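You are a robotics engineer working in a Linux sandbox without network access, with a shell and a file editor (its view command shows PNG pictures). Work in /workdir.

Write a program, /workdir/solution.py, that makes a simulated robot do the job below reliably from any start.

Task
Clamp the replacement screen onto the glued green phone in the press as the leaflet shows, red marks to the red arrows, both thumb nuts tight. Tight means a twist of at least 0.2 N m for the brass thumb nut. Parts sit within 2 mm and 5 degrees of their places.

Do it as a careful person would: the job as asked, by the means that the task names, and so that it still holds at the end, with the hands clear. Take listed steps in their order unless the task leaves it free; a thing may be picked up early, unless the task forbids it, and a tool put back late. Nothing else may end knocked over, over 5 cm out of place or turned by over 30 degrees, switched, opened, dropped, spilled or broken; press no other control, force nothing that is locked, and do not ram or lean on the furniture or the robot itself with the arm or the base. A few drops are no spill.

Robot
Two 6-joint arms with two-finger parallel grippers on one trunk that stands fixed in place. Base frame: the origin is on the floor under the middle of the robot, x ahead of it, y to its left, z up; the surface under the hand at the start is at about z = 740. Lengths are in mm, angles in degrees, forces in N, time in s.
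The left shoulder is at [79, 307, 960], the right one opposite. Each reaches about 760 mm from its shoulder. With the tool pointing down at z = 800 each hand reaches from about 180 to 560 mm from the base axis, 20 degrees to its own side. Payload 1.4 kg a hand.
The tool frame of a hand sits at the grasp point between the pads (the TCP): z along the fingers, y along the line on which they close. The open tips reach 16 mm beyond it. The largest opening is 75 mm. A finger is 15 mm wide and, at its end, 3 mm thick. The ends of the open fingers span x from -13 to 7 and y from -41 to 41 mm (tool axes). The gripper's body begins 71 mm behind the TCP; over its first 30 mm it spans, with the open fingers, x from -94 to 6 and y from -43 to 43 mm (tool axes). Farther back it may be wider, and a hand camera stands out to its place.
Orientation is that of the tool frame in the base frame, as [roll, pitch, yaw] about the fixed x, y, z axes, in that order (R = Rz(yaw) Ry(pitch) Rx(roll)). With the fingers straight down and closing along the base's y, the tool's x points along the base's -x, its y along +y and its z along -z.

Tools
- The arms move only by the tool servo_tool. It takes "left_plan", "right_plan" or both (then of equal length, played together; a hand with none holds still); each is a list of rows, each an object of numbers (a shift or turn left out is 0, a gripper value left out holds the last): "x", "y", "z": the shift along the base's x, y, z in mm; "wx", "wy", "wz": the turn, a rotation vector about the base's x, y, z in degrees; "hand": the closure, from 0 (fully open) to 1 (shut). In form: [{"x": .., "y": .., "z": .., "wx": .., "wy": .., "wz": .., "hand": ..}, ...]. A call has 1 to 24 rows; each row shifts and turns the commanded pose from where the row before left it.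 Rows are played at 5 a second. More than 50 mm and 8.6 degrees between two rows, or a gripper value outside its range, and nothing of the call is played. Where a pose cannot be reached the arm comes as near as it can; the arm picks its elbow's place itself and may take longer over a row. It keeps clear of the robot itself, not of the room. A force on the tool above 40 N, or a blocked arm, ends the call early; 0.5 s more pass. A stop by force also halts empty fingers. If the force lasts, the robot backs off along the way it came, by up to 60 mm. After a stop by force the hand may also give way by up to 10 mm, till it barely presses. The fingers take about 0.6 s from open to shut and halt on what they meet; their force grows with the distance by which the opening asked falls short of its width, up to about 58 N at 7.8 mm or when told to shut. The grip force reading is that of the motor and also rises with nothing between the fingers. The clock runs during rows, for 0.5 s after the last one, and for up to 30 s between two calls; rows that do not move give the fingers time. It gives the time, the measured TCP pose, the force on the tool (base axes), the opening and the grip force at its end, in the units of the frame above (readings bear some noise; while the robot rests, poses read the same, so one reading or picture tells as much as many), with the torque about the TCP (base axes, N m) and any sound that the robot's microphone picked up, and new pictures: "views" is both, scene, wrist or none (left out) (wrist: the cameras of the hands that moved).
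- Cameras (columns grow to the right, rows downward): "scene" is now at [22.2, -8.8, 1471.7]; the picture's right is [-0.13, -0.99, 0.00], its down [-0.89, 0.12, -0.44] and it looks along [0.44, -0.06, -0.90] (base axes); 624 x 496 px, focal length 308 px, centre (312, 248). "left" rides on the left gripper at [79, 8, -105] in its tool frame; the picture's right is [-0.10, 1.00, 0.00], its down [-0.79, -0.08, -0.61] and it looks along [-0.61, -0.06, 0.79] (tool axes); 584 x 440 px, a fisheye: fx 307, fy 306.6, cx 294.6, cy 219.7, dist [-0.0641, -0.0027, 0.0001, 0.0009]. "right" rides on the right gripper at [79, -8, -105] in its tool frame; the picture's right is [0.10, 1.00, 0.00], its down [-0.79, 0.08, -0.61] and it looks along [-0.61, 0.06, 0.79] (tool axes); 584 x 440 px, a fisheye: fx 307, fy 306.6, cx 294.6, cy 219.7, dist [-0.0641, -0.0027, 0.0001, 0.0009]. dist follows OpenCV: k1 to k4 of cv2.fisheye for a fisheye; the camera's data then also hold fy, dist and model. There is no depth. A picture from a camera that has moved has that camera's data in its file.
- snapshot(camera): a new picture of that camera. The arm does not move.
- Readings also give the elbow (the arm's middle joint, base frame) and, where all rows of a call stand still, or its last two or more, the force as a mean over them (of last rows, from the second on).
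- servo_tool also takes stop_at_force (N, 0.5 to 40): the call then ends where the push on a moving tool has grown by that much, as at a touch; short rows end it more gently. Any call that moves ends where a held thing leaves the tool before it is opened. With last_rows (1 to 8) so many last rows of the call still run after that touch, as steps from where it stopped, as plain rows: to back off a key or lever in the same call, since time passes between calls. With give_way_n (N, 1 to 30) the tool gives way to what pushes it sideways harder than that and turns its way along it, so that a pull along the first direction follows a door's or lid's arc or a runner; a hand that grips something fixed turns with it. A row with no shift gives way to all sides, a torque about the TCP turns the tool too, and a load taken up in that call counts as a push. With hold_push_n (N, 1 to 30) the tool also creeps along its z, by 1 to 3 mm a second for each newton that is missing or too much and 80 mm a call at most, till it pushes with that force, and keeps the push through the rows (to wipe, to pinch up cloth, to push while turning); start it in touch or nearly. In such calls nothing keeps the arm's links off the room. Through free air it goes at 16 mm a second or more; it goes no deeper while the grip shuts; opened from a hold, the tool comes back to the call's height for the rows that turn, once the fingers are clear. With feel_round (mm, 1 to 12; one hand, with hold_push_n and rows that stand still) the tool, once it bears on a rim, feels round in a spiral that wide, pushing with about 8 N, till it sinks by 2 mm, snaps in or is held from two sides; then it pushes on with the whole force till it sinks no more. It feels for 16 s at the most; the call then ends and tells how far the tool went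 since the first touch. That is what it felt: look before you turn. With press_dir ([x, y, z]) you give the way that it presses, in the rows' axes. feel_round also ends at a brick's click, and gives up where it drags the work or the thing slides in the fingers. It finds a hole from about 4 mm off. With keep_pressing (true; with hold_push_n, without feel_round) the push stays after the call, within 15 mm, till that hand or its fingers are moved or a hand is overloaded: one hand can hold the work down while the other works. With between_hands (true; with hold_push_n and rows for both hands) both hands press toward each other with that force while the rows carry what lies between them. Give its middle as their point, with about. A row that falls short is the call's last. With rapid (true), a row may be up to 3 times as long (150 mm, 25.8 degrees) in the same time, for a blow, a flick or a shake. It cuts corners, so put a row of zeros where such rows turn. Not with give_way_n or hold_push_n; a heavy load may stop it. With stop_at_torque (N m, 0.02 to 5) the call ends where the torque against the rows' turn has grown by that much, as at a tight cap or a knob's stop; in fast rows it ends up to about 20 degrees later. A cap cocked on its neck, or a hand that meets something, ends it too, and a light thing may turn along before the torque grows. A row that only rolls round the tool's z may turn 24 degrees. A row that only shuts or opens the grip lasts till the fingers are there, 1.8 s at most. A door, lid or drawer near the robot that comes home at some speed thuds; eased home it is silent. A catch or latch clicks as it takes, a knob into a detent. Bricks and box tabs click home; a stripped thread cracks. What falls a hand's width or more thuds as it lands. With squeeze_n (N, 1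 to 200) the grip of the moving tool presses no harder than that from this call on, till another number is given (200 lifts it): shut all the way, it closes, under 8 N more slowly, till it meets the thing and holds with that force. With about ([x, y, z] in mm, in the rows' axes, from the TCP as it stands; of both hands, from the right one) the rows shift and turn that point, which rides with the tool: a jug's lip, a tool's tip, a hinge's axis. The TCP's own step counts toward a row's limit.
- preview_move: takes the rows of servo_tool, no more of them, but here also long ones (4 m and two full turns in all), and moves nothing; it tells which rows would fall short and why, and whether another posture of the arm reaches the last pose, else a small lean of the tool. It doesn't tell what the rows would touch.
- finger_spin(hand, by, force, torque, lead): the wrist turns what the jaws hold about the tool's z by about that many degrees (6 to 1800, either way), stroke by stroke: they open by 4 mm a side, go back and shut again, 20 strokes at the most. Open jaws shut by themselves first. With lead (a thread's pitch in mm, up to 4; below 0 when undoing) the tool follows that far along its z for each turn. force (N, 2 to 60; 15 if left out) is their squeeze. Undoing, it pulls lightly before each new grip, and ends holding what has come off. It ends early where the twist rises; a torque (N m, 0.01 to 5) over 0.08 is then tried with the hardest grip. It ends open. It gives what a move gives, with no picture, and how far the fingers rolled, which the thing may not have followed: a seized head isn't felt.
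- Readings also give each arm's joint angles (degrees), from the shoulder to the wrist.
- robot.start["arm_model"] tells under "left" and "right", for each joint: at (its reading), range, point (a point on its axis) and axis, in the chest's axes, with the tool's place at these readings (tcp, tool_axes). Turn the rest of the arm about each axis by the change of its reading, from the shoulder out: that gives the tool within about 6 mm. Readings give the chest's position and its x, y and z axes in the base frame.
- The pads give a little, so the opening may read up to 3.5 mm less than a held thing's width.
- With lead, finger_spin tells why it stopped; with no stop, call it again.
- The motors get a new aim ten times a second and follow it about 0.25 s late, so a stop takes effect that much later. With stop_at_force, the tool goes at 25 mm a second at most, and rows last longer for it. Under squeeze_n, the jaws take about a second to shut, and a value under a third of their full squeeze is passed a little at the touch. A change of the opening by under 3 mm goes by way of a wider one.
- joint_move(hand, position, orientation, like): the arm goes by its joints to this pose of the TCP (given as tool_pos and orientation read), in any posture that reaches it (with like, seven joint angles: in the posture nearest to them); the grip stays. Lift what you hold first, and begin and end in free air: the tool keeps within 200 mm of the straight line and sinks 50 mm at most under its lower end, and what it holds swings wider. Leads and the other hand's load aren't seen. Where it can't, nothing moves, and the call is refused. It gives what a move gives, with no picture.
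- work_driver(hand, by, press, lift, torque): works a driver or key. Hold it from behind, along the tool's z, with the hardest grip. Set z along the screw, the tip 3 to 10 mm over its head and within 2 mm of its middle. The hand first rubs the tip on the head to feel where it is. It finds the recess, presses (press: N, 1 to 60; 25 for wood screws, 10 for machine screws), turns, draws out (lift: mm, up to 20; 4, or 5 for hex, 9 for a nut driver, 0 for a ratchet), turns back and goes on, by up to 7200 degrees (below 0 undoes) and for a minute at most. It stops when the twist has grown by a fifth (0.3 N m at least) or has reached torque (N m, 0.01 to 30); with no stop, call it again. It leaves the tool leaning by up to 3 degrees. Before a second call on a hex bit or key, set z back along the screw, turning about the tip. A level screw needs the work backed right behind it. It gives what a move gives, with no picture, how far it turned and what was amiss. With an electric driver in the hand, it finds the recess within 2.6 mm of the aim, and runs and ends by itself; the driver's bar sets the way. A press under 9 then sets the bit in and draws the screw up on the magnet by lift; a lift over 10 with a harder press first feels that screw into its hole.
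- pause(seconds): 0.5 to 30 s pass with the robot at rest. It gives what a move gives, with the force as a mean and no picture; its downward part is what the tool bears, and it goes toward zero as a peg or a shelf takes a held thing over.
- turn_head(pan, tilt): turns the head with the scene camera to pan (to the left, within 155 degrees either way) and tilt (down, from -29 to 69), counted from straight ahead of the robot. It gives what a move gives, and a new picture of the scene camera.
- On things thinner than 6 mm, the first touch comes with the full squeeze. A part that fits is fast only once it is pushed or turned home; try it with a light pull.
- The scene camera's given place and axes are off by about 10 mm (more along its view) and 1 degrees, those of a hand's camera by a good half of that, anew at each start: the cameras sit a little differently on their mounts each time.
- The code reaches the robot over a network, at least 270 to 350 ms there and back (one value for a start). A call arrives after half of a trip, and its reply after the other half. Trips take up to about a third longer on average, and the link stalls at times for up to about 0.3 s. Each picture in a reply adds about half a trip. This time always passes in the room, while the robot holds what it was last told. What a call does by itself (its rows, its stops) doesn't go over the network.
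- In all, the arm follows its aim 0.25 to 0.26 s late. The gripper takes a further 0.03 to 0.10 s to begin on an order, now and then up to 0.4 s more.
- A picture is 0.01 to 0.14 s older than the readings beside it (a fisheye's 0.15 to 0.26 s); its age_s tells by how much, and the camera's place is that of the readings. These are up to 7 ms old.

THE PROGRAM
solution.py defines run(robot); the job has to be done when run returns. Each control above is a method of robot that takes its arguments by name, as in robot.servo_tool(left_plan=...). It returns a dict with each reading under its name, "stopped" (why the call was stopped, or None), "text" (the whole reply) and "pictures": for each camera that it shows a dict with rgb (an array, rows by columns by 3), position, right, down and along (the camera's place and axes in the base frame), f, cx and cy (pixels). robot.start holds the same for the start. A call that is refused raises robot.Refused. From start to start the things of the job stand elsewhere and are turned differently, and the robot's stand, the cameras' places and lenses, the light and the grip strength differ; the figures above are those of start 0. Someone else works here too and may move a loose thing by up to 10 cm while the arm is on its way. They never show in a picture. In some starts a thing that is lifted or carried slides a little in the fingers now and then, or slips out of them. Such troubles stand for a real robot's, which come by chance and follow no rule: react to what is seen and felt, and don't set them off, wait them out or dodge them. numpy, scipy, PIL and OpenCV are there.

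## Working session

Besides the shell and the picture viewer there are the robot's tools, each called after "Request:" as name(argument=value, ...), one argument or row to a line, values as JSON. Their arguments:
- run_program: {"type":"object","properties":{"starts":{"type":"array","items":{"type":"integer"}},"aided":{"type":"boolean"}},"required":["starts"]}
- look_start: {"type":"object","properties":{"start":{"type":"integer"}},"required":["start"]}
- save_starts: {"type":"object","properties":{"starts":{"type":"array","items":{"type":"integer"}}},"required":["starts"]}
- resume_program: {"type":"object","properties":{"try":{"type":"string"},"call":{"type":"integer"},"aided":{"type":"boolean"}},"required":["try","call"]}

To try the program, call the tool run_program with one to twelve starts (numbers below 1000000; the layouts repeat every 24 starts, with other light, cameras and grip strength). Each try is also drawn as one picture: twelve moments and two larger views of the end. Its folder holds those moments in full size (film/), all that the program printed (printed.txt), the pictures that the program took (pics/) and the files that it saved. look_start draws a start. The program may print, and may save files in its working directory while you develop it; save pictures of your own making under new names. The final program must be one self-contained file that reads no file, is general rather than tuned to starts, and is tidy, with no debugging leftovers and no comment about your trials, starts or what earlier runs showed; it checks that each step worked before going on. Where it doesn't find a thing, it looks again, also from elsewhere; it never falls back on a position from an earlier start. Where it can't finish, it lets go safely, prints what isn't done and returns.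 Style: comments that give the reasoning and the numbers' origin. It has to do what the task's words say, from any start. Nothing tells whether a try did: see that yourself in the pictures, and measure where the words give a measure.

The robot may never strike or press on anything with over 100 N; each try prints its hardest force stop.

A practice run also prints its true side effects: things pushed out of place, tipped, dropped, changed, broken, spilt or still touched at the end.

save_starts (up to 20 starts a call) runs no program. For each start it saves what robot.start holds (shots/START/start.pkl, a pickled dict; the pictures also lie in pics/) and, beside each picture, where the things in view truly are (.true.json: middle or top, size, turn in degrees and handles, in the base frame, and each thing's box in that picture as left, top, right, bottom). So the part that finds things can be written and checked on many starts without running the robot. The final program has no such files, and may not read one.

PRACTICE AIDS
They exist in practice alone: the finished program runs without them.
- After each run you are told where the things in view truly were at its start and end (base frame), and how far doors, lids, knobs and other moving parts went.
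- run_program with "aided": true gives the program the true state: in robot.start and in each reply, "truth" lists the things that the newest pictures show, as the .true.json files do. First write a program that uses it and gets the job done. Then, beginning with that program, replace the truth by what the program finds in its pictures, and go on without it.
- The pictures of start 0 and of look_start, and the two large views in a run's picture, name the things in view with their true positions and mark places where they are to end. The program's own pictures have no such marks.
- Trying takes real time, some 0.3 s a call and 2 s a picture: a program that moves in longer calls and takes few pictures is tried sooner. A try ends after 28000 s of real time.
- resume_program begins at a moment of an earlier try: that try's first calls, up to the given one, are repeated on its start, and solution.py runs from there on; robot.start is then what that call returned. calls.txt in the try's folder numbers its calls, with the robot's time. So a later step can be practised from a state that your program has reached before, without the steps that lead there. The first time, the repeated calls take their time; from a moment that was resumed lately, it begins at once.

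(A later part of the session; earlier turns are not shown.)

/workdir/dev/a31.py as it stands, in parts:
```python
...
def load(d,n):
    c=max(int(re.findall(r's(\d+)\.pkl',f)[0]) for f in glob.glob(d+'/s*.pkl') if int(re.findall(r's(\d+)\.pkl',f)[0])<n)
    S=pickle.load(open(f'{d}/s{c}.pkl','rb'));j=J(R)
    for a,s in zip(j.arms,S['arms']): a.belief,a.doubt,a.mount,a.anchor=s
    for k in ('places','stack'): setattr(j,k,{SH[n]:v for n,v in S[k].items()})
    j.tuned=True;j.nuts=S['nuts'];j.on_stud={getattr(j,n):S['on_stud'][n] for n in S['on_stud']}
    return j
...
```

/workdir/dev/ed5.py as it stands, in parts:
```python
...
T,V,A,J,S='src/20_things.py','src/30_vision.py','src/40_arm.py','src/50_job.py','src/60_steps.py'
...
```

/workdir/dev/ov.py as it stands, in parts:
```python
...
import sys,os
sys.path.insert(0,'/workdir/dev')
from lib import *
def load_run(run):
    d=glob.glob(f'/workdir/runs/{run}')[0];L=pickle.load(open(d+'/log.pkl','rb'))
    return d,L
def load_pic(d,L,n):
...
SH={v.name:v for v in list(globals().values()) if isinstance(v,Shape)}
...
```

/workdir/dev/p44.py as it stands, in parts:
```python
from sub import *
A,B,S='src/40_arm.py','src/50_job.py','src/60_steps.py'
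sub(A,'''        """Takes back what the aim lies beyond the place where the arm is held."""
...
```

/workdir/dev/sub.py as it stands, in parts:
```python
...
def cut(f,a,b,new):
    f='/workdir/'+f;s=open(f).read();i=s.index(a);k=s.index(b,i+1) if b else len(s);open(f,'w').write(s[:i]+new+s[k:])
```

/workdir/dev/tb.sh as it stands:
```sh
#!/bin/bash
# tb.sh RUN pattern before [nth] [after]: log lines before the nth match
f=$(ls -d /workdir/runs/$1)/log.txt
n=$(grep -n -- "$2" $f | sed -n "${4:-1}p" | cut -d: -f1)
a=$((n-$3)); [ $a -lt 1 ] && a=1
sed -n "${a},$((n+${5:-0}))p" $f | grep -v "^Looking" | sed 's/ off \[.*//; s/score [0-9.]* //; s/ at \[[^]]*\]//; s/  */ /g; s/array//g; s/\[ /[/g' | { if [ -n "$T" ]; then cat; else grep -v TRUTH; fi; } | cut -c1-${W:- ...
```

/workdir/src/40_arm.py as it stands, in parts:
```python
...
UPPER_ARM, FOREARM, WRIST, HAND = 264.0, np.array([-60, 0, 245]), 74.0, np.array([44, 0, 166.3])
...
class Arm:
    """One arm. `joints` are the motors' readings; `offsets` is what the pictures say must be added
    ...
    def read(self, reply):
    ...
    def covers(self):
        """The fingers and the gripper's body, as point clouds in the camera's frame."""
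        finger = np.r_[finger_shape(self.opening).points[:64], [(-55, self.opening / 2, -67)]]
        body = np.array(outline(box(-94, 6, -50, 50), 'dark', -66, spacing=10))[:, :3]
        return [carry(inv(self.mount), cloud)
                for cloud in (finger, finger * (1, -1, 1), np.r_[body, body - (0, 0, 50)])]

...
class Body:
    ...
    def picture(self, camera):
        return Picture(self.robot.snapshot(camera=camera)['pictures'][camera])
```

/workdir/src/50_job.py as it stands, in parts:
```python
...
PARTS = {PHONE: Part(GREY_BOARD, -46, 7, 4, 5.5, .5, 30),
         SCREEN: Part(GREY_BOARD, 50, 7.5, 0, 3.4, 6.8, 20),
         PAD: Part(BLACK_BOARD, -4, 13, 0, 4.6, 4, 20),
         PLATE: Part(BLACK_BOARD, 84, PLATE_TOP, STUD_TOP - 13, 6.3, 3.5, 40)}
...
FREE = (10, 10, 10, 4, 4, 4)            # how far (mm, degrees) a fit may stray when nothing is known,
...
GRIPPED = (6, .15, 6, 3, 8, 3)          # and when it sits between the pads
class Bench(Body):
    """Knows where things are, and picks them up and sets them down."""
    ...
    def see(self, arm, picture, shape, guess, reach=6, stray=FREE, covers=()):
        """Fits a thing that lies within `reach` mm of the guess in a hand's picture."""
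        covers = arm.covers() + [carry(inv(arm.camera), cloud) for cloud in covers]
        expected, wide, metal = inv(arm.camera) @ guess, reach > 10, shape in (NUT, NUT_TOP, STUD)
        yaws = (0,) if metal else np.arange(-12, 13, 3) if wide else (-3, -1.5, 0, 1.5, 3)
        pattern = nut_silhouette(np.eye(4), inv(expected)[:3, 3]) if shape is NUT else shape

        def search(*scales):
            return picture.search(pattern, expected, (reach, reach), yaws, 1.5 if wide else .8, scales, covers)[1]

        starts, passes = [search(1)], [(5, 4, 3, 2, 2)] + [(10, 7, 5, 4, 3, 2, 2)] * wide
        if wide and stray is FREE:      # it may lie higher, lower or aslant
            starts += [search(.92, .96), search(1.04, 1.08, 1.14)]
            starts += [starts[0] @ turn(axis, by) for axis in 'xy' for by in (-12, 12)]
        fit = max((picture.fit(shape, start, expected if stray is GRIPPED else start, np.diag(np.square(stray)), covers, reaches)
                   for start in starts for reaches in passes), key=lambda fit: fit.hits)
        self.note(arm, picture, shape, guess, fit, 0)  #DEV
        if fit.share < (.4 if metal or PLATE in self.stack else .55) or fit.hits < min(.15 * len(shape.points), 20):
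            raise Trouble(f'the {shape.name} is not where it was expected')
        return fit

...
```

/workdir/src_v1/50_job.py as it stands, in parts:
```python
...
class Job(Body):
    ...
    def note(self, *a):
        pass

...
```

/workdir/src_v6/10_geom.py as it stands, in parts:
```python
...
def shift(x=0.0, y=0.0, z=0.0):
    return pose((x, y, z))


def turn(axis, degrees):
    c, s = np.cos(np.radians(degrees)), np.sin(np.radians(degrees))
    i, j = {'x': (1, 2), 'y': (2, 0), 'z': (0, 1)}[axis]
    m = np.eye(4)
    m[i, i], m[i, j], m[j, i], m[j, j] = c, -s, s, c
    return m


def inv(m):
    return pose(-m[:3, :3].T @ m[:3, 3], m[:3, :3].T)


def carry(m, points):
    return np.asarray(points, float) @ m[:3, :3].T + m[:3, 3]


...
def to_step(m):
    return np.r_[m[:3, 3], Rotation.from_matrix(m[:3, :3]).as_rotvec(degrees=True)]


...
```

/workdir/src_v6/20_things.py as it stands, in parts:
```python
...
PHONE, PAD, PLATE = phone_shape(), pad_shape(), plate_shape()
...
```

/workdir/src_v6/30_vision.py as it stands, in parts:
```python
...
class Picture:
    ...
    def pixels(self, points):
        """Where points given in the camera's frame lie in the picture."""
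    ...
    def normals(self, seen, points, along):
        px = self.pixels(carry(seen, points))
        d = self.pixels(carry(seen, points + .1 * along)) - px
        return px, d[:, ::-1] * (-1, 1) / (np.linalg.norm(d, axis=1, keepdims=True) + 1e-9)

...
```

View /workdir/view/a.png

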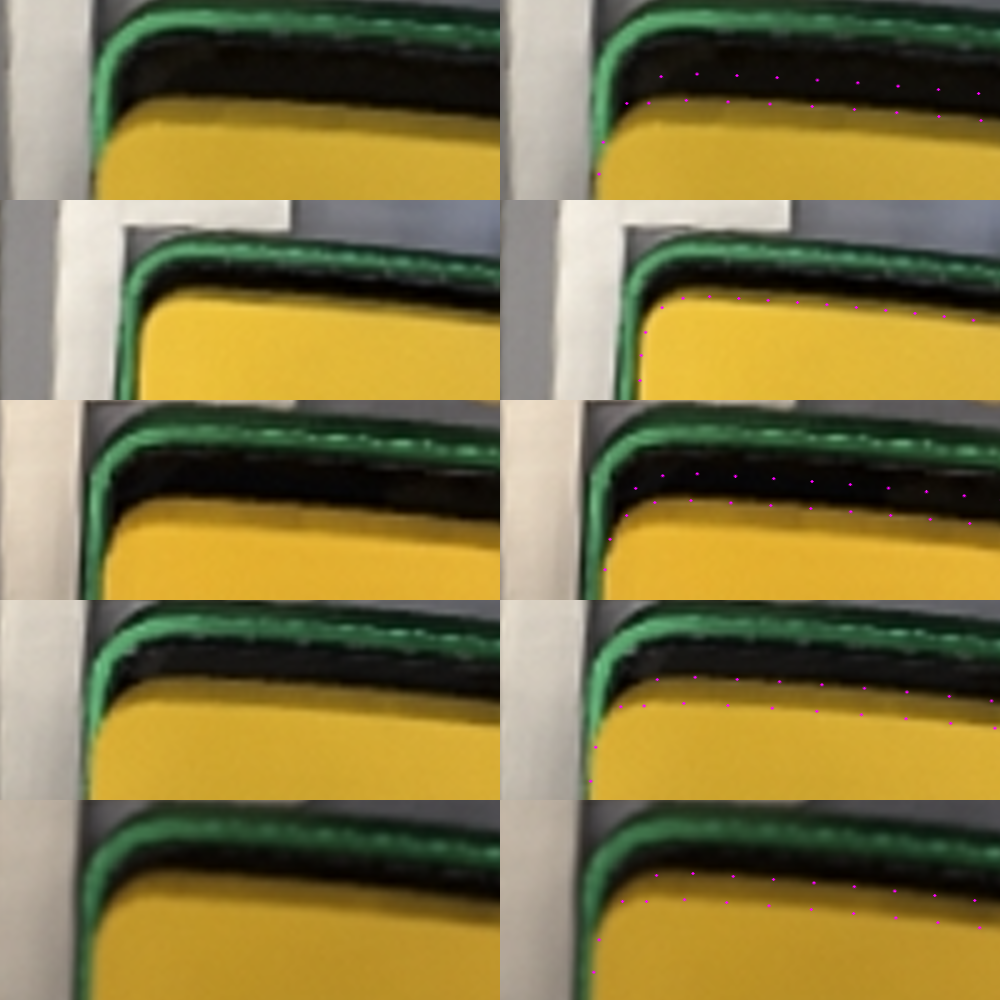

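```bash
cd /workdir && cat dev/lib.py | head -20; cat > dev/a38.py <<'E'
import sys;sys.path.insert(0,'/workdir/dev')
from ov import *
import types
old=Picture.edges_of
def make(lo,hi,crease=0):
    def edges_of(self, shape, seen):
        foot = shape.points - shape.wall[:, None] * (0, 0, 1)
        facing = ((inv(seen)[:3, 3] - shape.points) * np.cross(shape.along, (0, 0, 1))).sum(1) > 0
        top_px, normal = self.normals(seen, shape.points, shape.along)
        wall_px = facing * np.abs(((self.pixels(carry(seen, foot)) - top_px) * normal).sum(1))
        down=np.select([wall_px>=hi,wall_px>0],[1,.5],0)
        return shape.points+down[:,None]*(foot-shape.points),shape.along,shape.mix,np.where(down==.5,1/(1+wall_px**2),1)
    return edges_of
class A: pass
B=Bench.__new__(Bench);B.stack={};B.note=lambda *a:0
def refit(p,e,held):
    a=A();a.camera=e['camera'];a.mount=e['mount'];a.opening=e['opening'];a.covers=lambda:Arm.covers(a)
    try: return B.see(a,p,SH[e['shape']],e['guess'],6 if held else 8,GRIPPED if held else FREE)
    except Trouble: return None
name=sys.argv[1];R={0:[],1:[]}
for d in sorted(glob.glob('/workdir/runs/04[16]*')):
    if not os.path.exists(d+'/pics'): continue
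    d,L=load_run(os.path.basename(d));P={e['n']:e for e in L if e['shape']=='press'}
    E=[e for e in L if e['shape']==name and e['n'] in P]
    for a,b in zip(E,E[1:]):
        if a['opening']<62<b['opening'] and b['n']-a['n']<8:
            out=os.path.basename(d)
            pa,pb=load_pic(d,L,a['n']),load_pic(d,L,b['n'])
            for k,f in enumerate((old,make(0,3))):
                Picture.edges_of=f
                fa,fb=refit(pa,a,1),refit(pb,b,0)
                if not(fa and fb): out+=' none';continue
                s=[to_step(inv(P[e['n']]['seen']@shift(z=PARTS[SH[name]].top))@f.seen) for e,f in((a,fa),(b,fb))]
                R[k].append(np.r_[s[0][[0,1,2,4]],s[1][[0,1,2,4]],(s[1]-s[0])[:2],fa.share,fb.share])
                out+=' | %s %s %.2f %.2f'%(s[0][[0,1,2]].round(1),s[1][[0,1,2]].round(1),fa.share,fb.share)
            if len(sys.argv)>2: print(out)
for k in R: print(np.mean(R[k],0),'\n',np.std(R[k],0))
E
python dev/a38.py pad v; python dev/a38.py phone; python dev/a38.py plate
```

```text
import glob,pickle,json,sys
for f in sorted(glob.glob('/workdir/src/[1-8]*.py')): exec(compile(open(f).read(),f,'exec'))
from kin import truth
np.set_printoptions(precision=2,suppress=True,linewidth=170)
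PRESSXY={0:(465,-20),1:(565,-20),2:(465,-120),3:(515,30),4:(565,30),5:(515,30),6:(515,80),7:(465,30),8:(515,-120),9:(615,-120),10:(465,-120),11:(515,-70),12:(515,30),13:(515,80),14:(515,-20),15:(515,-70),16:(515,-20),17:(515,-120),18:(515,-20),19:(515,30),20:(515,30),21:(515,-70),22:(515,-70),23:(565,30)}
def draw(pic,items,sc=2,crop=None):
    im=cv2.resize(pic.rgb[:,:,::-1].astype('u1'),None,fx=sc,fy=sc,interpolation=cv2.INTER_CUBIC)
    for shape,seen in items:
        for p in pic.pixels(carry(seen,pic.edges_of(shape,seen)[0])):
            cv2.circle(im,tuple(int(v) for v in ((p+.5)*sc-.5)*16),14,(255,0,255),-1,cv2.LINE_AA,4)
    if crop: im=im[crop[1]*sc:crop[3]*sc,crop[0]*sc:crop[2]*sc]
    return im
def tile(ims,cols,name='a'):
    ims=list(ims)
    while len(ims)%cols: ims.append(ims[0]*0)
    cv2.imwrite(f'/workdir/view/{name}.png',np.vstack([np.hstack(ims[i:i+cols]) for i in range(0,len(ims),cols)]))
041_start1 | [-0.1  0.3 12. ] [-0.3  0.5  1. ] 0.90 1.00 | [-0.4  0.3 11.9] [-0.3  0.5  1. ] 0.95 1.00
041_start12 | [-0.2  0.2  4.5] [-0.6  0.2  0.7] 0.98 0.98 | [-0.6  0.2  4.4] [-0.6  0.2  0.7] 0.93 0.98
041_start13 | [ 0.3 -0.3  5.8] [ 0.1 -0.4  0.7] 0.96 0.99 | [ 0.1 -0.3  5.8] [ 0.1 -0.4  0.7] 0.96 0.99
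041_start15 | [ 0.5 -0.2 11.4] [-1.1 -0.7  0.9] 0.69 1.00 | [-1.2 -0.2 11.1] [-1.1 -0.7  0.9] 0.87 1.00
041_start16 | [ 0.2 -0.3  4. ] [-0.1 -0.2  0.7] 0.97 0.97 | [ 0.1 -0.3  4. ] [-0.1 -0.2  0.7] 0.95 0.97
041_start2 | [0.  0.4 5.7] [-0.2  0.3  0.6] 0.98 0.98 | [-0.2  0.4  5.6] [-0.2  0.3  0.6] 0.98 0.98
041_start3 | [-0.1 -0.6  7.4] [-0.  -1.1  0.2] 0.96 1.00 | [-0.4 -0.6  7.4] [-0.  -1.1  0.2] 1.00 1.00
041_start38 | [-0.5 -0.   7. ] [-1.1 -0.5  0.6] 0.94 0.97 | [-0.6 -0.   7. ] [-1.1 -0.5  0.6] 0.93 0.97
041_start41 | [-0.2 -0.1  4.2] [-0.5  0.   0.7] 0.96 0.98 | [-0.4 -0.1  4.1] [-0.5  0.   0.7] 0.95 0.98
041_start8 | [-0.  -0.1  3.4] [-0.1  0.   0.7] 0.95 1.00 | [-0.3 -0.1  3.3] [-0.1  0.   0.7] 0.96 1.00
041_start9 | [-0.5 -0.4  7.4] [-2.1 -0.3  1.4] 0.88 0.98 | [-2.4 -0.4  7. ] [-2.1 -0.3  1.4] 0.98 0.98
041_start9 | [ 0.2 -0.1  4.7] [-0.1 -0.1 -1.6] 0.92 0.95 | [-0.1 -0.1  4.7] [-0.1 -0.1 -1.6] 0.96 0.95
046_start18 | [0.  0.5 4.8] [-0.6  0.4  0.6] 0.95 0.98 | [-0.2  0.5  4.7] [-0.6  0.4  0.6] 0.95 0.98
046_start19 | [ 0.7 -0.2  5.2] [-1.8 -0.2  0.6] 0.87 0.99 | [-1.5 -0.3  4.8] [-1.8 -0.2  0.6] 0.96 0.99
046_start20 | [ 0.6 -0.2  6.2] [-1.2  1.3  0.6] 0.96 0.98 | [ 0.4 -0.2  6.2] [-1.2  1.3  0.6] 0.95 0.98
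046_start21 | [0.  0.  4.2] [-0.1 -0.6  0.5] 0.94 1.00 | [-0.3  0.   4.1] [-0.1 -0.6  0.5] 0.97 1.00
046_start22 | [-0.6 -0.2  2.9] [-0.4 -0.6  0.8] 0.94 0.99 | [-1.8 -0.2  2.7] [-0.4 -0.6  0.8] 0.90 0.99
046_start23 | [-0.3  0.1  3.1] [-0.4  0.1  0.5] 0.98 1.00 | [-0.5  0.1  3.1] [-0.4  0.1  0.5] 0.98 1.00
046_start48 | [ 0.2 -0.3  4.2] [ 0.1 -0.8  0.7] 0.98 0.98 | [ 0.  -0.3  4.1] [ 0.1 -0.8  0.7] 0.97 0.98
046_start52 | [ 0.6 -0.3  5.2] [ 0.3 -0.3  0.6] 0.96 0.99 | [ 0.4 -0.3  5.2] [ 0.3 -0.3  0.6] 0.97 0.99
046_start53 | [-0.2  0.1  4.3] [-0.5 -0.1  0.5] 0.99 0.98 | [-0.4  0.1  4.2] [-0.5 -0.1  0.5] 0.97 0.98
046_start54 | [-0.5  0.2  5.5] [-2.3 -0.1  0.5] 0.87 0.98 | [-2.6  0.1  5.1] [-2.3 -0.1  0.5] 1.00 0.98
046_start54 | [-0.4 -0.3  2.8] [-2.7 -0.3  0.6] 0.88 0.93 | [-2.8 -0.3  2.4] [-4.1 -0.3  0.3] 0.99 0.98
046_start54 | [-0.4  0.   2.7] [-2.9 -0.   0.5] 0.86 0.99 | [-2.8  0.1  2.3] [-4.1 -0.   0.3] 0.99 0.98
046_start54 | [0.2 0.1 5.7] [-3.2  1.2  0.7] 0.86 0.93 | [-2.3  0.2  5.3] [-4.7  1.1  0.4] 0.97 0.99
046_start55 | [ 0.2 -0.4  6.1] [-0.6 -0.4  0.8] 0.98 0.98 | [ 0.  -0.4  6. ] [-0.6 -0.4  0.8] 0.95 0.98
046_start9 | [-0.3 -0.3  8.3] [-0.9  0.   0.6] 0.95 0.99 | [-0.5 -0.3  8.3] [-0.9  0.   0.6] 0.95 0.99
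[-0.02 -0.08  5.51 -0.27 -0.86 -0.11  0.58  0.1  -0.85 -0.03  0.93  0.98] 
 [0.37 0.26 2.27 0.4  0.97 0.52 0.48 0.21 0.95 0.43 0.06 0.02]
[-0.8  -0.08  5.38 -0.61 -1.02 -0.11  0.55 -0.   -0.22 -0.03  0.96  0.98] 
 [0.98 0.26 2.29 0.49 1.33 0.52 0.49 0.36 0.72 0.43 0.03 0.01]
[-0.33 -0.32  1.24  0.11 -0.15 -0.28  0.55 -0.18  0.18  0.04  0.85  0.98] 
 [0.17 0.14 0.46 0.22 0.19 0.16 0.14 0.06 0.14 0.09 0.05 0.01]
[-0.34 -0.32  1.24  0.09 -0.15 -0.28  0.55 -0.18  0.19  0.04  0.84  0.98] 
 [0.17 0.14 0.45 0.22 0.19 0.16 0.14 0.06 0.14 0.09 0.04 0.01]
[ 0.46 -0.47 18.1  -0.14  0.82 -0.43  0.85  0.24  0.36  0.05  0.91  0.87] 
 [0.49 0.4  1.75 0.26 0.42 0.32 0.3  0.18 0.46 0.55 0.05 0.03]
[ 0.47 -0.47 18.1  -0.14  0.82 -0.43  0.85  0.24  0.35  0.05  0.91  0.87] 
 [0.5  0.4  1.75 0.26 0.42 0.32 0.3  0.18 0.46 0.55 0.05 0.03]
```

```bash
cd /workdir/dev && cat > p45.py <<'E'
from sub import *
B='src/50_job.py'
cut(B,"        starts, passes = [search(1)]","        self.note(arm",'''        def best(starts, passes):
            return max((picture.fit(shape, start, expected if stray is GRIPPED else start, np.diag(np.square(stray)), covers, reaches)
                        for start in starts for reaches in passes), key=lambda fit: fit.hits)

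        starts = [search(1)]
        if wide and stray is FREE:      # it may lie higher, lower or aslant
            starts += [search(.92, .96), search(1.04, 1.08, 1.14)]
            starts += [starts[0] @ turn(axis, by) for axis in 'xy' for by in (-12, 12)]
        fit = best(starts, [(5, 4, 3, 2, 2)] + [(10, 7, 5, 4, 3, 2, 2)] * wide)
        if shape in (PAD, PLATE):       # the two edges of the near wall look alike, and may have been mixed up
            fit = best([fit.seen @ shift(x) for x in (0, -2, 2)], [(2, 2, 2)])
''')
E
python p45.py; cd ..; sed -i 's/for k,f in enumerate((old,make(0,3)))/for k,f in enumerate((old,))/; s/R={0:\[\],1:\[\]}/R={0:[]}/' dev/a38.py; python dev/a38.py pad v;  python dev/a38.py plate; python dev/a38.py screen v
```

```text
041_start1 | [-0.1  0.3 12. ] [-0.3  0.5  1. ] 0.90 1.00
041_start12 | [-0.2  0.2  4.5] [-0.6  0.2  0.7] 0.98 0.98
041_start13 | [ 0.3 -0.3  5.8] [ 0.1 -0.4  0.7] 0.96 0.99
041_start15 | [-1.1 -0.2 11.1] [-1.1 -0.7  0.9] 0.83 1.00
041_start16 | [ 0.2 -0.3  4. ] [-0.1 -0.2  0.7] 0.97 0.97
041_start2 | [0.  0.4 5.7] [-0.2  0.3  0.6] 0.98 0.98
041_start3 | [-0.1 -0.6  7.4] [-0.  -1.1  0.2] 0.96 1.00
041_start38 | [-0.5 -0.   7. ] [-1.1 -0.5  0.6] 0.94 0.97
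041_start41 | [-0.2 -0.1  4.2] [-0.5  0.   0.7] 0.96 0.98
041_start8 | [-0.  -0.1  3.4] [-0.1  0.   0.7] 0.95 1.00
041_start9 | [-2.2 -0.4  7. ] [-2.1 -0.3  1.4] 0.97 0.98
041_start9 | [ 0.2 -0.1  4.7] [-0.1 -0.1 -1.7] 0.92 0.97
046_start18 | [0.  0.5 4.8] [-0.6  0.4  0.6] 0.94 0.98
046_start19 | [-1.3 -0.3  4.8] [-1.8 -0.2  0.7] 0.94 0.99
046_start20 | [ 0.6 -0.2  6.2] [-1.2  1.3  0.6] 0.96 0.98
046_start21 | [0.  0.  4.2] [-0.1 -0.6  0.5] 0.94 1.00
046_start22 | [-0.6 -0.2  2.9] [-0.4 -0.6  0.8] 0.93 0.99
046_start23 | [-0.3  0.1  3.1] [-0.4  0.1  0.5] 0.98 1.00
046_start48 | [ 0.2 -0.3  4.2] [ 0.1 -0.8  0.7] 0.98 0.98
046_start52 | [ 0.6 -0.3  5.2] [ 0.3 -0.3  0.6] 0.96 0.99
046_start53 | [-0.2  0.1  4.3] [-0.5 -0.1  0.5] 0.99 0.98
046_start54 | [-2.4  0.1  5.1] [-2.3 -0.1  0.5] 0.99 0.98
046_start54 | [-2.6 -0.3  2.4] [-2.7 -0.3  0.6] 0.98 0.93
046_start54 | [-2.6  0.1  2.3] [-2.6 -0.   0.5] 0.97 0.93
046_start54 | [-2.1  0.2  5.3] [-3.2  1.2  0.7] 0.95 0.93
046_start55 | [ 0.2 -0.4  6.1] [-0.6 -0.4  0.8] 0.99 0.98
046_start9 | [-0.3 -0.3  8.3] [-0.9  0.   0.6] 0.96 0.99
[-0.54 -0.08  5.41 -0.48 -0.85 -0.11  0.58  0.11 -0.31 -0.03  0.95  0.98] 
 [0.97 0.26 2.28 0.49 0.94 0.52 0.48 0.22 0.4  0.43 0.03 0.02]
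[ 0.46 -0.48 18.1  -0.14  0.81 -0.43  0.85  0.24  0.35  0.05  0.92  0.87] 
 [0.49 0.4  1.75 0.26 0.42 0.32 0.3  0.18 0.46 0.55 0.05 0.03]
nan 
 nan
numpy/_core/fromnumeric.py:3860: RuntimeWarning: Mean of empty slice.
  return _methods._mean(a, axis=axis, dtype=dtype,
numpy/_core/_methods.py:144: RuntimeWarning: invalid value encountered in scalar divide
  ret = ret.dtype.type(ret / rcount)
numpy/_core/_methods.py:222: RuntimeWarning: Degrees of freedom <= 0 for slice
  ret = _var(a, axis=axis, dtype=dtype, out=out, ddof=ddof,
numpy/_core/_methods.py:180: RuntimeWarning: invalid value encountered in divide
  arrmean = um.true_divide(arrmean, div, out=arrmean,
numpy/_core/_methods.py:214: RuntimeWarning: invalid value encountered in scalar divide
  ret = ret.dtype.type(ret / rcount)
```

```bash
cd /workdir && for s in 19 52; do grep -B3 "^lowered" runs/046_start$s/log.txt | grep "^misfit\|^lowered" | head -14 | sed 's/  */ /g' | cut -c1-190; done; echo; grep "^rest\|^hop\|== pick_nut\| stud score" runs/046_start52/log.txt | sed 's/ at .*vs/ vs/; s/ off.*//; s/\(\.[0-9]\)[0-9]*/\1/g; s/  */ /g' | sed -n 6,30p
```

```text
misfit [ 0.19 1.34 7.89 0.35 -0.51 0.13] [-0.65 0.28 -0.27 -0.04 -0.25 0.23] [-2.5 2.6 -0.6] [ 0.17 0.11 0.04 -0.32 0.36 0.43]
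lowered [-0.49 0.19 2.8 -0.1 0.02 0.11] 2.8654541668258684 [-1. -1. 1.5]
misfit [ 1.02 1.74 8.83 0.43 -0.25 0.36] [-0.3 0.2 0.64 0.04 0.17 0.58] [ 1.8 -0.7 0.7] [ 0. -0. 0.96 -0.56 -0.19 -0.01]
lowered [-0.77 -0.69 2.78 -0.11 0.52 0.28] 3.384559543448242 [-1.9 1.5 2. ]
misfit [1.04 2.16 9.62 0.42 0.09 0.53] [-0.09 0.57 0.97 -0.09 0.41 0.77] [-1.4 1.9 -1. ] [ 0.08 0.3 0.22 -0.47 0.41 -0.08]
lowered [-0.18 -0.2 1.95 -0.23 0.99 0.47] 3.1204286070088276 [ 2.5 -1.9 3.1]
misfit [ 0.84 2.13 9.25 0.49 -0.15 0.09] [0.24 0.71 0.53 0.05 0.26 0.12] [-1. 0.4 0. ] [ 0.23 0.33 0.36 -0.27 -0.35 0.39]
lowered [-0.76 -0.14 2.64 -0. 0.51 0.1 ] 3.1974258353669236 [-3.2 2. 0.5]
misfit [ 0.76 1.37 8.04 0.34 -0.17 0.48] [-0.58 0.02 0.19 -0.09 0.02 0.64] [ 3.5 -2. -0.9] [ 0.2 0. -0.24 -0.63 0.33 -0.21]
lowered [ 0.13 -0.21 3.05 -0.3 0.05 0.6 ] 3.2539150132589247 [ 1.9 -1.2 2.1]
misfit [ 0.77 0.48 6.68 0.22 -0.36 -0.17] [-0.06 -0.54 -0.75 -0.05 -0.19 -0.21] [ 0.2 -1. -2.2] [-0.04 -1.7 0.34 -0.39 0.42 0.15]
lowered [-0.42 -1.76 3.71 -0.41 -0.06 -0.22] 3.9784670457013864 [ 0.3 -0.6 1. ]
misfit [ 0.44 0.95 6.92 0.45 -0.16 0.22] [-0.51 -0.04 -0.59 0.09 0.15 0.27] [-1.9 2.2 -1.3] [ 0.03 -0.27 -0.32 -0.74 -0.2 0.44]
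lowered [-0.53 -0.32 1.11 -0.09 0.08 0.11] 1.2381481502216725 [-0.8 0. -0.6]
misfit [ 1.08 1.33 10.1 1.15 -0.36 0.13] [ 0.43 -0.87 1. 0.47 0.07 0.24] [-0.7 0.4 -0.4] [ 0.16 0.97 -0.7 0.23 -0.28 -0.24]
lowered [-0.59 -0.27 2.05 0.5 0.6 0.26] 2.918664823545857 [-1.2 1.3 2.5]
misfit [ 1.07 1.96 8.87 0.5 -0.18 0.02] [-0.05 0.65 0.53 0.05 0.13 0.04] [ 1.2 -0.4 0.4] [ 0.11 0.4 -0.34 0.08 -0.42 0.43]
lowered [-0.6 -0.32 2.48 -0.13 0.25 0.03] 2.8022796100737075 [-0.8 -1. 1.1]
misfit [ 1.2 1.54 8.53 0.5 -0.59 -0.11] [ 0.55 0.19 0.18 0.06 -0.32 -0.15] [-1.2 0.4 0.1] [0.13 0.77 0.34 0.37 0.45 0.47]
lowered [-1.58 -1.99 3.76 -0.16 -0.1 -0.12] 3.9399099680071274 [-2.2 1.7 2.4]
misfit [ 0.78 0.81 8.5 0.31 -0.48 0.01] [-0.94 -0.99 0.58 -0.12 -0.16 0.01] [-0.2 0.4 -2.3] [ 0.08 -1.14 -0.73 0.18 0.46 0.45]
lowered [-0.09 -0.33 0.72 -0.37 -0.09 -0.07] 1.0012407202250422 [ 2.9 -1. 1.9]
misfit [-0.75 0.65 28.29 0.44 1.06 -0.28] [-0.68 -0.96 0.22 0.08 0.58 -0.51] [-3. -1.9 -1.9] [ 0.2 0. -0.26 0.34 0.59 -0.01]
lowered [ 1.23 -2.19 23.94 -0.36 0.07 -0.24] 24.178847451752556 [1.9 1.8 5. ]
misfit [-0.79 0.31 25.73 0.41 0.35 -0.17] [ 0.05 -0.67 -0.93 0.21 0.25 -0.27] [ 0.3 -0.6 -2.5] [ 0.09 -2.22 -0.33 -0.42 -0.18 0.11]
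lowered [-0.15 -0.85 17.31 0.62 -0.18 -0.09] 17.779806113725485 [-1.1 -0.9 -1.7]

== pick_nut ['right', [413.0, -342.0, 761.0], 24] call 243 t 401.9
 see#255 r stud score 0.0 share 0.8 hits 16 vs guess [-0.6 0.7 -0. -0. 0. -0. ]
rest -1.6 [2.4 2.5] [ 0.6 -0.1 4.5]
hop 4.4 [ 9.5 10.6] [0.4 0.2 0.8]
 see#271 r stud score 0.0 share 0.9 hits 17 vs guess [ 1.5 -1.5 -0. -0. 0. -0. ]
rest 0.3 [2.6 3.0] [1.9 2.2 3.4]
hop 4.7 [ 9.4 10.5] [-0.1 0.9 0.9]
 see#285 r stud score 0.0 share 0.9 hits 17 vs guess [-0.4 -2.0 -0. -0. 0. -0. ]
rest 0.6 [1.9 1.2] [-0.4 0.3 3.9]
hop 0.7 [11.4 6.8] [3. 2.8 4.4]
 see#297 r stud score 0.0 share 0.8 hits 16 vs guess [-0.2 -0.6 -0. -0. 0. -0. ]
rest -1.0 [2.1 1.1] [4.3 3.4 3.6]
hop 5.3 [9.7 9.6] [ 0.4 0.6 -0.6]
 see#311 r stud score 0.0 share 0.9 hits 17 vs guess [ 0.7 -1.3 -0. -0. 0. -0. ]
rest 0.5 [0.6 2.0] [2.1 2.3 4.8]
hop 4.6 [13.1 2.3] [0.5 0.9 0.4]
 see#323 r stud score 0.0 share 0.9 hits 17 vs guess [-0.9 2.1 -0. -0. 0. -0. ]
rest 0.4 [0.4 3.2] [1.7 0.3 3.9]
hop 4.3 [6.8 8.9] [-0.5 0.4 -0.3]
 see#334 r stud score 0.0 share 0.9 hits 17 vs guess [ 1.9 -0.2 -0. -0. 0. -0. ]
rest -0.3 [ 0.8 -0.6] [1.5 1.5 2. ]
hop 5.1 [8.3 8.1] [-0.1 0.1 1.2]
 see#350 r stud score 0.0 share 0.8 hits 16 vs guess [-2.2 0.6 -0. -0. 0. -0. ]
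rest -0.6 [4.5 2.0] [2.1 2.7 4.2]
hop 4.9 [12.1 10.8] [0.4 1.5 0.8]
```

```bash
cd /workdir && cat > dev/a39.py <<'E'
import glob,re,sys
for f in sorted(glob.glob('/workdir/runs/%s/log.txt'%sys.argv[1])):
    out=[];side=''
    for l in open(f):
        N=lambda:[float(x) for x in re.findall(r'-?\d+\.?\d*(?:e-?\d+)?',l)]
        if l.startswith('== put_nut_on'): side=l.split("'")[1][0]
        if l.startswith('== pick_nut'): out.append('%s %s>%s t%s:'%(f.split('/')[3].replace('_start',':'),l.split("'")[1][0],side,l.split('], ')[1].split(']')[0]))
        if l.startswith('rest'): out[-1]+=' (%.0f|%.0f,%.0f'%tuple(N()[:3])
        if l.startswith('hop'): out[-1]+=' > %.0f|%.0f,%.0f)'%tuple(N()[:3])
    for o in out:
        if '(' in o: print(o[:150])
E
python dev/a39.py '04[16]*' | sort -k3.2n; python dev/ov.py 046_start52 2 2 190,60,400,300 1 253 255 271 285
```

```text
041:1 r>l t18: (-3|2,1 > 5|12,12) (1|2,2 > 1|13,7) (9|-0,-0 > 9|1,1)
041:1 r>r t0: (-1|1,1 > 9|2,-2)
041:12 r>l t21: (-3|0,0 > 5|13,14) (10|-0,-0 > 10|-1,-1)
041:12 r>r t0: (10|1,1 > 10|1,1)
041:13 r>l t21: (-3|-0,0 > 5|11,11) (7|3,3 > 7|5,5)
041:13 r>l t21: (-3|0,-0 > 5|12,11) (0|0,1 > 5|7,11) (0|3,2 > 5|12,9) (0|1,-1 > 9|-2,-1)
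041:13 r>l t21: (-3|1,1 > 4|10,9)
041:13 r>r t0: (10|-0,1 > 10|-0,0)
041:15 r>l t15: (-3|-1,-1 > 4|11,11) (9|-0,-0 > 9|0,0)
041:15 r>r t0: (-1|2,1 > -0|9,1) (0|2,1 > -0|8,0) (9|0,1 > 9|1,1)
041:16 r>l t21: (-2|2,1 > 5|12,13) (0|1,1 > 4|9,13) (9|-0,-0 > 9|-0,1)
041:16 r>r t3: (-1|1,1 > 1|11,3) (0|1,1 > -0|9,1) (-0|2,2 > -0|8,0) (-1|2,0 > 9|-0,1)
041:2 r>l t0: (-2|-0,1 > 0|7,7) (-1|1,1 > 1|8,7) (0|2,2 > -0|9,4) (9|1,-0 > 9|1,0)
041:2 r>r t0: (0|2,1 > -0|9,1) (0|4,2 > -1|11,4) (-0|3,2 > 0|10,3) (0|5,3 > -0|12,3) (0|4,4 > 14|16,2) (-0|-1,0 > 8|0,-3)
041:3 r>l t21: (-3|1,1 > 4|10,10) (-0|3,3 > 5|13,11) (0|1,2 > 5|11,11) (-0|3,2 > 5|13,10) (0|1,2 > 2|13,5) (-0|2,3 > 5|9,11) (-1|3,0 > 10|-2,-2)
041:3 r>r t0: (1|5,3 > 0|10,3) (0|1,1 > 0|8,0) (0|3,2 > -1|12,1) (-0|3,0 > 0|10,-0) (-0|1,2 > 0|11,-1) (5|-0,1 > 9|0,-3)
041:38 r>l t18: (-4|0,0 > 5|14,13) (10|1,0 > 10|0,-0)
041:38 r>r t0: (9|0,-0 > 9|-1,1)
041:41 r>l t21: (9|2,1 > 9|2,1)
041:41 r>r t0: (-2|3,2 > 5|16,-4) (0|2,1 > -0|8,1) (0|0,1 > 8|-0,-2)
041:8 r>l t24: (9|2,2 > 9|1,1)
041:8 r>r t0: (10|2,1 > 10|1,1)
046:18 r>l t18: (-3|1,1 > 5|13,13) (10|0,-0 > 10|-0,-1)
046:18 r>r t0: (-1|0,1 > 0|11,-1) (9|-0,0 > 9|0,-0)
046:19 r>l t21: (-0|2,3 > 6|10,12) (1|2,1 > 8|1,2)
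046:19 r>r t0: (8|1,1 > 8|2,1)
046:20 r>l t24: (-0|3,3 > 7|8,10) (8|-0,-1 > 8|1,1)
046:20 r>r t0: (2|2,2 > 8|-2,-3)
046:21 r>l t15: (10|1,0 > 10|1,-1)
046:21 r>r t0: (10|1,-0 > 10|1,-1)
046:22 r>l t12: (-1|3,3 > 5|11,10) (0|2,2 > 1|11,6) (-3|1,1 > 8|-2,-1)
046:22 r>r t0: (10|1,1 > 10|0,-0)
046:23 l>l t0: (11|0,-0 > 11|-1,1)
046:23 r>r t0: (11|0,0 > 11|-1,-2)
046:48 r>l t15: (-2|0,1 > 8|1,1)
046:48 r>r t0: (11|1,1 > 11|0,-0)
046:52 r>l t21: (7|-2,-3 > 7|-0,0)
046:52 r>l t24: (-2|2,3 > 4|10,11) (0|3,3 > 5|9,11) (1|2,1 > 1|11,7) (-1|2,1 > 5|10,10) (1|1,2 > 5|13,2) (0|0,3 > 4|7,9) (-0|1,-1 > 5|8,8) (-1|4,2 > 5
046:52 r>r t3: (10|-0,-1 > 10|-1,-2)
046:53 r>l t21: (-2|-1,-1 > 8|-1,-1)
046:53 r>r t0: (-1|2,1 > 9|-2,1)
046:55 r>l t24: (8|-0,-0 > 8|0,1)
046:55 r>r t6: (3|-1,-1 > 9|-1,-1)
046:9 r>l t6: (-0|1,2 > 8|-1,-1)
046:9 r>r t0: (-0|4,2 > -0|13,1) (0|4,2 > 0|12,4) (9|0,-0 > 9|0,1)
```

View /workdir/view/a.png

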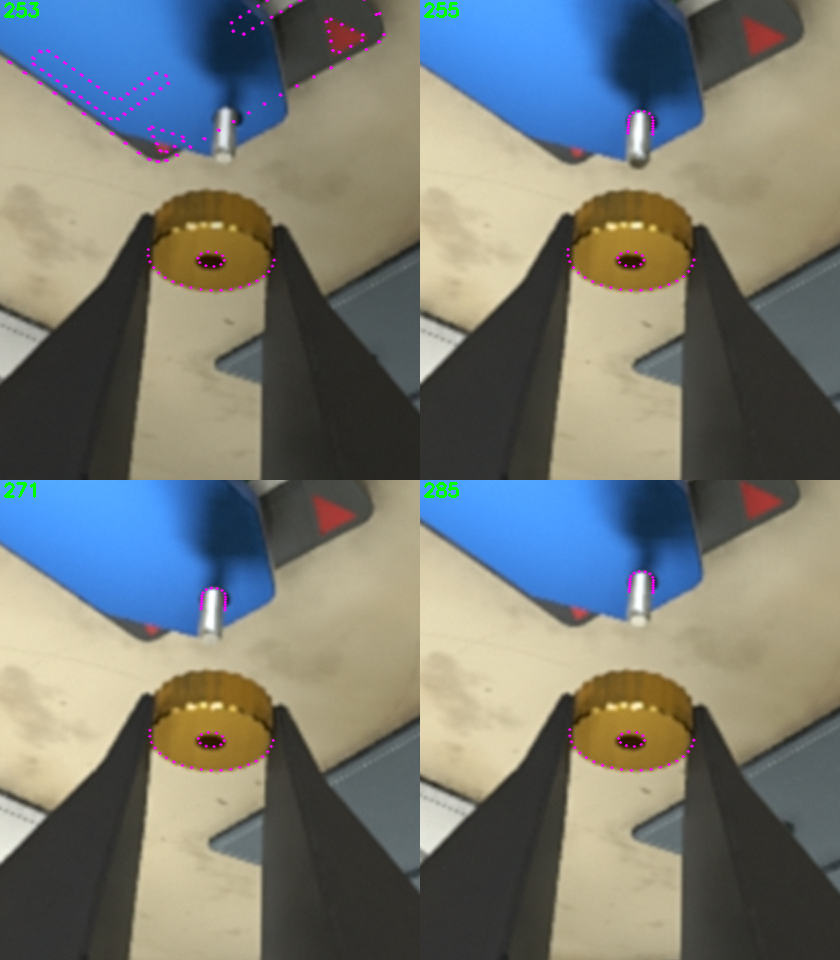

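```bash
cd /workdir && f(){ sed 's/; pad.*//; s/<function[^>]*>//; s/; yellow.*//'; }; T=1 W=400 dev/tb.sh 046_start22 "TROUBLE.*get round" 7 1 48 | f | grep -v "TRUTH \(lay\|free\|orient\)\|== \(orient\|survey\|free\)\| press share" | cut -c1-130; W=140 dev/tb.sh 046_start22 "TROUBLE.*press is not" 5; W=140 dev/tb.sh 046_start9 "TROUBLE.*press is not" 5; T=1 W=400 dev/tb.sh 046_start9 "TROUBLE.*shut to" 22 | f | cut -c1-130
```

```text
== lay ['screen'] call 53 t 102.8
== pick_part ['left', 'screen', .grip at 0x7faf26803c40>] call 54 t 105.1
 see#56 l screen share 0.88 hits 146 vs guess [-11.45 2.82 -0.22 -0.57 0.29 0.36]
 see#58 l screen share 0.95 hits 150 vs guess [0.61 -1.39 -1.71 0.04 0.23 -0.07]
 settle in 13 calls, to call 71 [-2.68 -0.23 -3.95 0.21 0.19 0.02]
 TRUTH pick_part phone 445,-43,758 -89 t0; screen 586,280,754 -54 t0
TROUBLE call 71 the fingers do not get round the screen | work lay pick_part grasp
 TRUTH survey phone 445,-43,758 -89 t0; screen 586,280,754 -54 t0
== lay ['screen'] call 76 t 144.9
== pick_part ['left', 'screen', .grip at 0x7faf26803c40>] call 77 t 151.8
 see#79 l screen share 0.85 hits 140 vs guess [-6.04 8.08 1.65 0.51 -0.22 -0.05]
 see#81 l screen share 0.96 hits 151 vs guess [0.06 1.16 1. -0.25 0.01 0.05]
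 settle in 7 calls, to call 88 [0.03 0.29 -0.05 -0.53 0.38 -0.12]
 TRUTH pick_part phone 445,-43,758 -89 t0; screen 587,281,754 -54 t0
== place_part ['left', 'screen'] call 89 t 171.9
 !call 90 servo_tool stopped in row 19 (left hand): the held thing left the tool; the commanded pose is now the measured one ['sto
 TRUTH place_part phone 445,-43,758 -89 t0; screen 506,116,747 -67 t9
TROUBLE call 92 a move ended early (stopped in row 19 (left hand): the held thing left the tool; the commanded pose is now the mea
 TRUTH survey phone 445,-43,758 -89 t0; screen 506,116,747 -67 t9
== lay ['screen'] call 97 t 194.5
== pick_part ['left', 'screen', .grip at 0x7faf26803c40>] call 98 t 201.1
 TRUTH pick_part phone 445,-43,758 -89 t0; screen 506,116,747 -67 t9
== put_back ['left', 'screen'] call 98 t 201.1
== pick_part ['left', 'screen', .grip at 0x7faf12142e80>] call 98 t 201.1
 see#100 l screen share 0.43 hits 70 vs guess [13.16 1.31 -7.42 -0.21 -0.55 2.36]
 TRUTH pick_part phone 445,-43,758 -89 t0; screen 506,116,747 -67 t9
 TRUTH put_back phone 445,-43,758 -89 t0; screen 506,116,747 -67 t9
TROUBLE call 100 the screen is not where it was expected | work lay put_back pick_part see_part see
== place_part ['right', 'plate'] call 239 t 456.8
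 see#242 r plate share 0.94 hits 105 vs guess [-0.74 -0.03 0.35 -0.77 -0.3 -0.26]
 see#242 r press share 0.50 hits 18 vs guess [-2.8 3.03 0.4 1.7 1.31 -3.07]
TROUBLE call 242 the press is not where it was expected | work lay place_part misfit see_press see
== slide_press [[599.0, -93.0, 754.0]] call 513 t 1074.4
 see#516 l press share 0.62 hits 171 vs guess [-1.75 1.8 -1.07 0.11 0.24 -0.34]
 see#516 l press share 0.34 hits 40 vs guess [-3.12 -3.01 -2.11 2.13 -2.36 3.8 ]
TROUBLE call 516 the press is not where it was expected | work tidy_up slide_press see_press see_press see
 see#99 l phone share 0.92 hits 290 vs guess [0.03 0.05 -0.06 -0.12 -0.7 -0. ]
 see#99 l press share 0.91 hits 115 vs guess [-1.11 -0.81 -1.49 -0.11 -0.02 0.04]
lowered [-0.38 -0.59 1.09 0.41 0.32 -0.11] 1.6187404946670627 [-1.4 2.1 1.9]
 TRUTH place_part phone 438,-45,758 -89 t1; screen 590,214,754 -68 t0
== inspect ['left', 'phone'] call 99 t 163.7
 see#101 l press share 0.90 hits 171 vs guess [1.15 1.02 0.52 -0.08 0.18 -0.02]
 see#101 l phone share 1.00 hits 333 vs guess [-0.29 -0.49 0.31 0.18 -0.22 0.09]
RESULT phone [-0.29 -0.49 0.31 0.18 -0.22 0.09]
 TRUTH inspect phone 438,-45,758 -89 t0; screen 590,214,754 -68 t0
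 TRUTH lay phone 438,-45,758 -89 t0; screen 590,214,754 -68 t0
== lay ['screen'] call 101 t 167.4
== pick_part ['left', 'screen', .grip at 0x7f03fc65e340>] call 102 t 169.5
 see#104 l screen share 0.79 hits 131 vs guess [-2.47 10.87 -1.22 0.45 0.56 -1.47]
 TRUTH pick_part phone 438,-45,758 -89 t0; screen 590,214,754 -68 t0
== put_back ['left', 'screen'] call 104 t 173.2
== pick_part ['left', 'screen', .grip at 0x7f03fc695e40>] call 104 t 173.2
 see#106 l screen share 0.84 hits 133 vs guess [-0.74 -0.31 0.95 0.02 -0.07 0.02]
 see#108 l screen share 0.91 hits 140 vs guess [-0.26 -1.65 -2.16 0.39 0.1 0.08]
 settle in 13 calls, to call 121 [-0.29 -0.12 1.27 0.12 0.23 -0.12]
 TRUTH pick_part phone 438,-45,758 -89 t0; screen 581,212,754 -69 t0
 TRUTH put_back phone 438,-45,758 -89 t0; screen 581,212,754 -69 t0
 TRUTH lay phone 438,-45,758 -89 t0; screen 581,212,754 -69 t0
TROUBLE call 122 the fingers shut to 0 mm, not on the screen | work lay put_back pick_part grasp
```

```bash
cd /workdir && cat > dev/a40.py <<'E'
import sys,re;sys.path.insert(0,'/workdir/dev')
from ov import *
R=[]
for d in sorted(glob.glob('/workdir/runs/%s'%sys.argv[1])):
    L={e['n']:e for e in pickle.load(open(d+'/log.pkl','rb'))};T=open(d+'/log.txt').read().split('\n')
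    for a,b in zip(T,T[1:]):
        m=re.match(r'\s*see#(\d+) . (phone|screen|pad|plate|nut) score',a);k=re.match(r'\s*settle in (\d+)',b)
        if m and k:
            q=L[int(m[1])]['joints'];R.append((q[2],int(k[1]),m[2]))
for lo,hi in((0,88),(88,92),(92,96),(96,100),(100,105),(105,112),(112,180)):
    print(lo,hi,'spare %.0f'%(UPPER_ARM+np.linalg.norm(FOREARM)-np.linalg.norm(carry(shift(z=UPPER_ARM)@turn('y',lo),FOREARM))),' '.join('%d%s'%(k,n[:2] if n=='screen' else '') for q,k,n in R if lo<=q<hi))
print(sorted(round(r[0]) for r in R)[::8])
for lo,hi in((0,30),(30,35),(35,40),(40,45),(45,50),(50,60),(60,75)):
    print(lo,hi,'spare %.0f'%(UPPER_ARM+np.linalg.norm(FOREARM)-np.linalg.norm(carry(shift(z=UPPER_ARM)@turn('y',lo),FOREARM))),' '.join('%d%s'%(k,n[:2] if n=='screen' else '') for q,k,n in R if lo<=q<hi))
E
python dev/a40.py '04[16]*' | tail -14; python dev/ov.py 046_start22 1 2 - 1 242 100; cp view/a.png view/b.png;  python dev/ov.py 046_start9 1 2 - 1 516 108; python -c "
import cv2,numpy as np
cv2.imwrite('view/a.png',np.vstack([cv2.imread('view/b.png'),cv2.imread('view/a.png')]))"
```

```text
88 92 spare 105 2 7 1 2 2 7 4 1 1 1 1 1 1 2
92 96 spare 116 3 3 2 1 1 7 5 2 4 4 3 4 1 1 2 13
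96 100 spare 127 5 2 1 2 2 1 2
100 105 spare 139 3 1 1 2 4 3 3 1 1
105 112 spare 155 7 2 1 3 1 2 2 1 1 1 2 2
112 180 spare 178 4 1 2 2 1 2 1 2 2 3 4 7 2 3 4 3 2 1 1 2 1 1 1
[40, 42, 44, 44, 46, 50, 51, 55, 60, 66, 73, 76, 77, 81, 85, 86, 88, 90, 93, 95, 97, 102, 108, 112, 115, 122, 130]
0 30 spare 4 
30 35 spare 5 
35 40 spare 9 2
40 45 spare 13 5sc 1 1 7sc 3sc 4sc 1 2sc 1 1 7 7 2sc 2 3 13sc 7sc 3sc 1 1sc 3 4 8sc 2 1 8sc 1
45 50 spare 19 5 2 1 2 4 5 7sc 5sc 3 3 3 2 5
50 60 spare 26 3sc 2 7sc 1 1 2 7sc 4sc 3 2 2 6 1sc 1 5sc 3 3 5 9 1 4 1 13sc 1
60 75 spare 41 4 7sc 3 1 1 5sc 1 1 1 1 1 1 3 3 1sc 5sc 13 13 1 3 1 1 7
```

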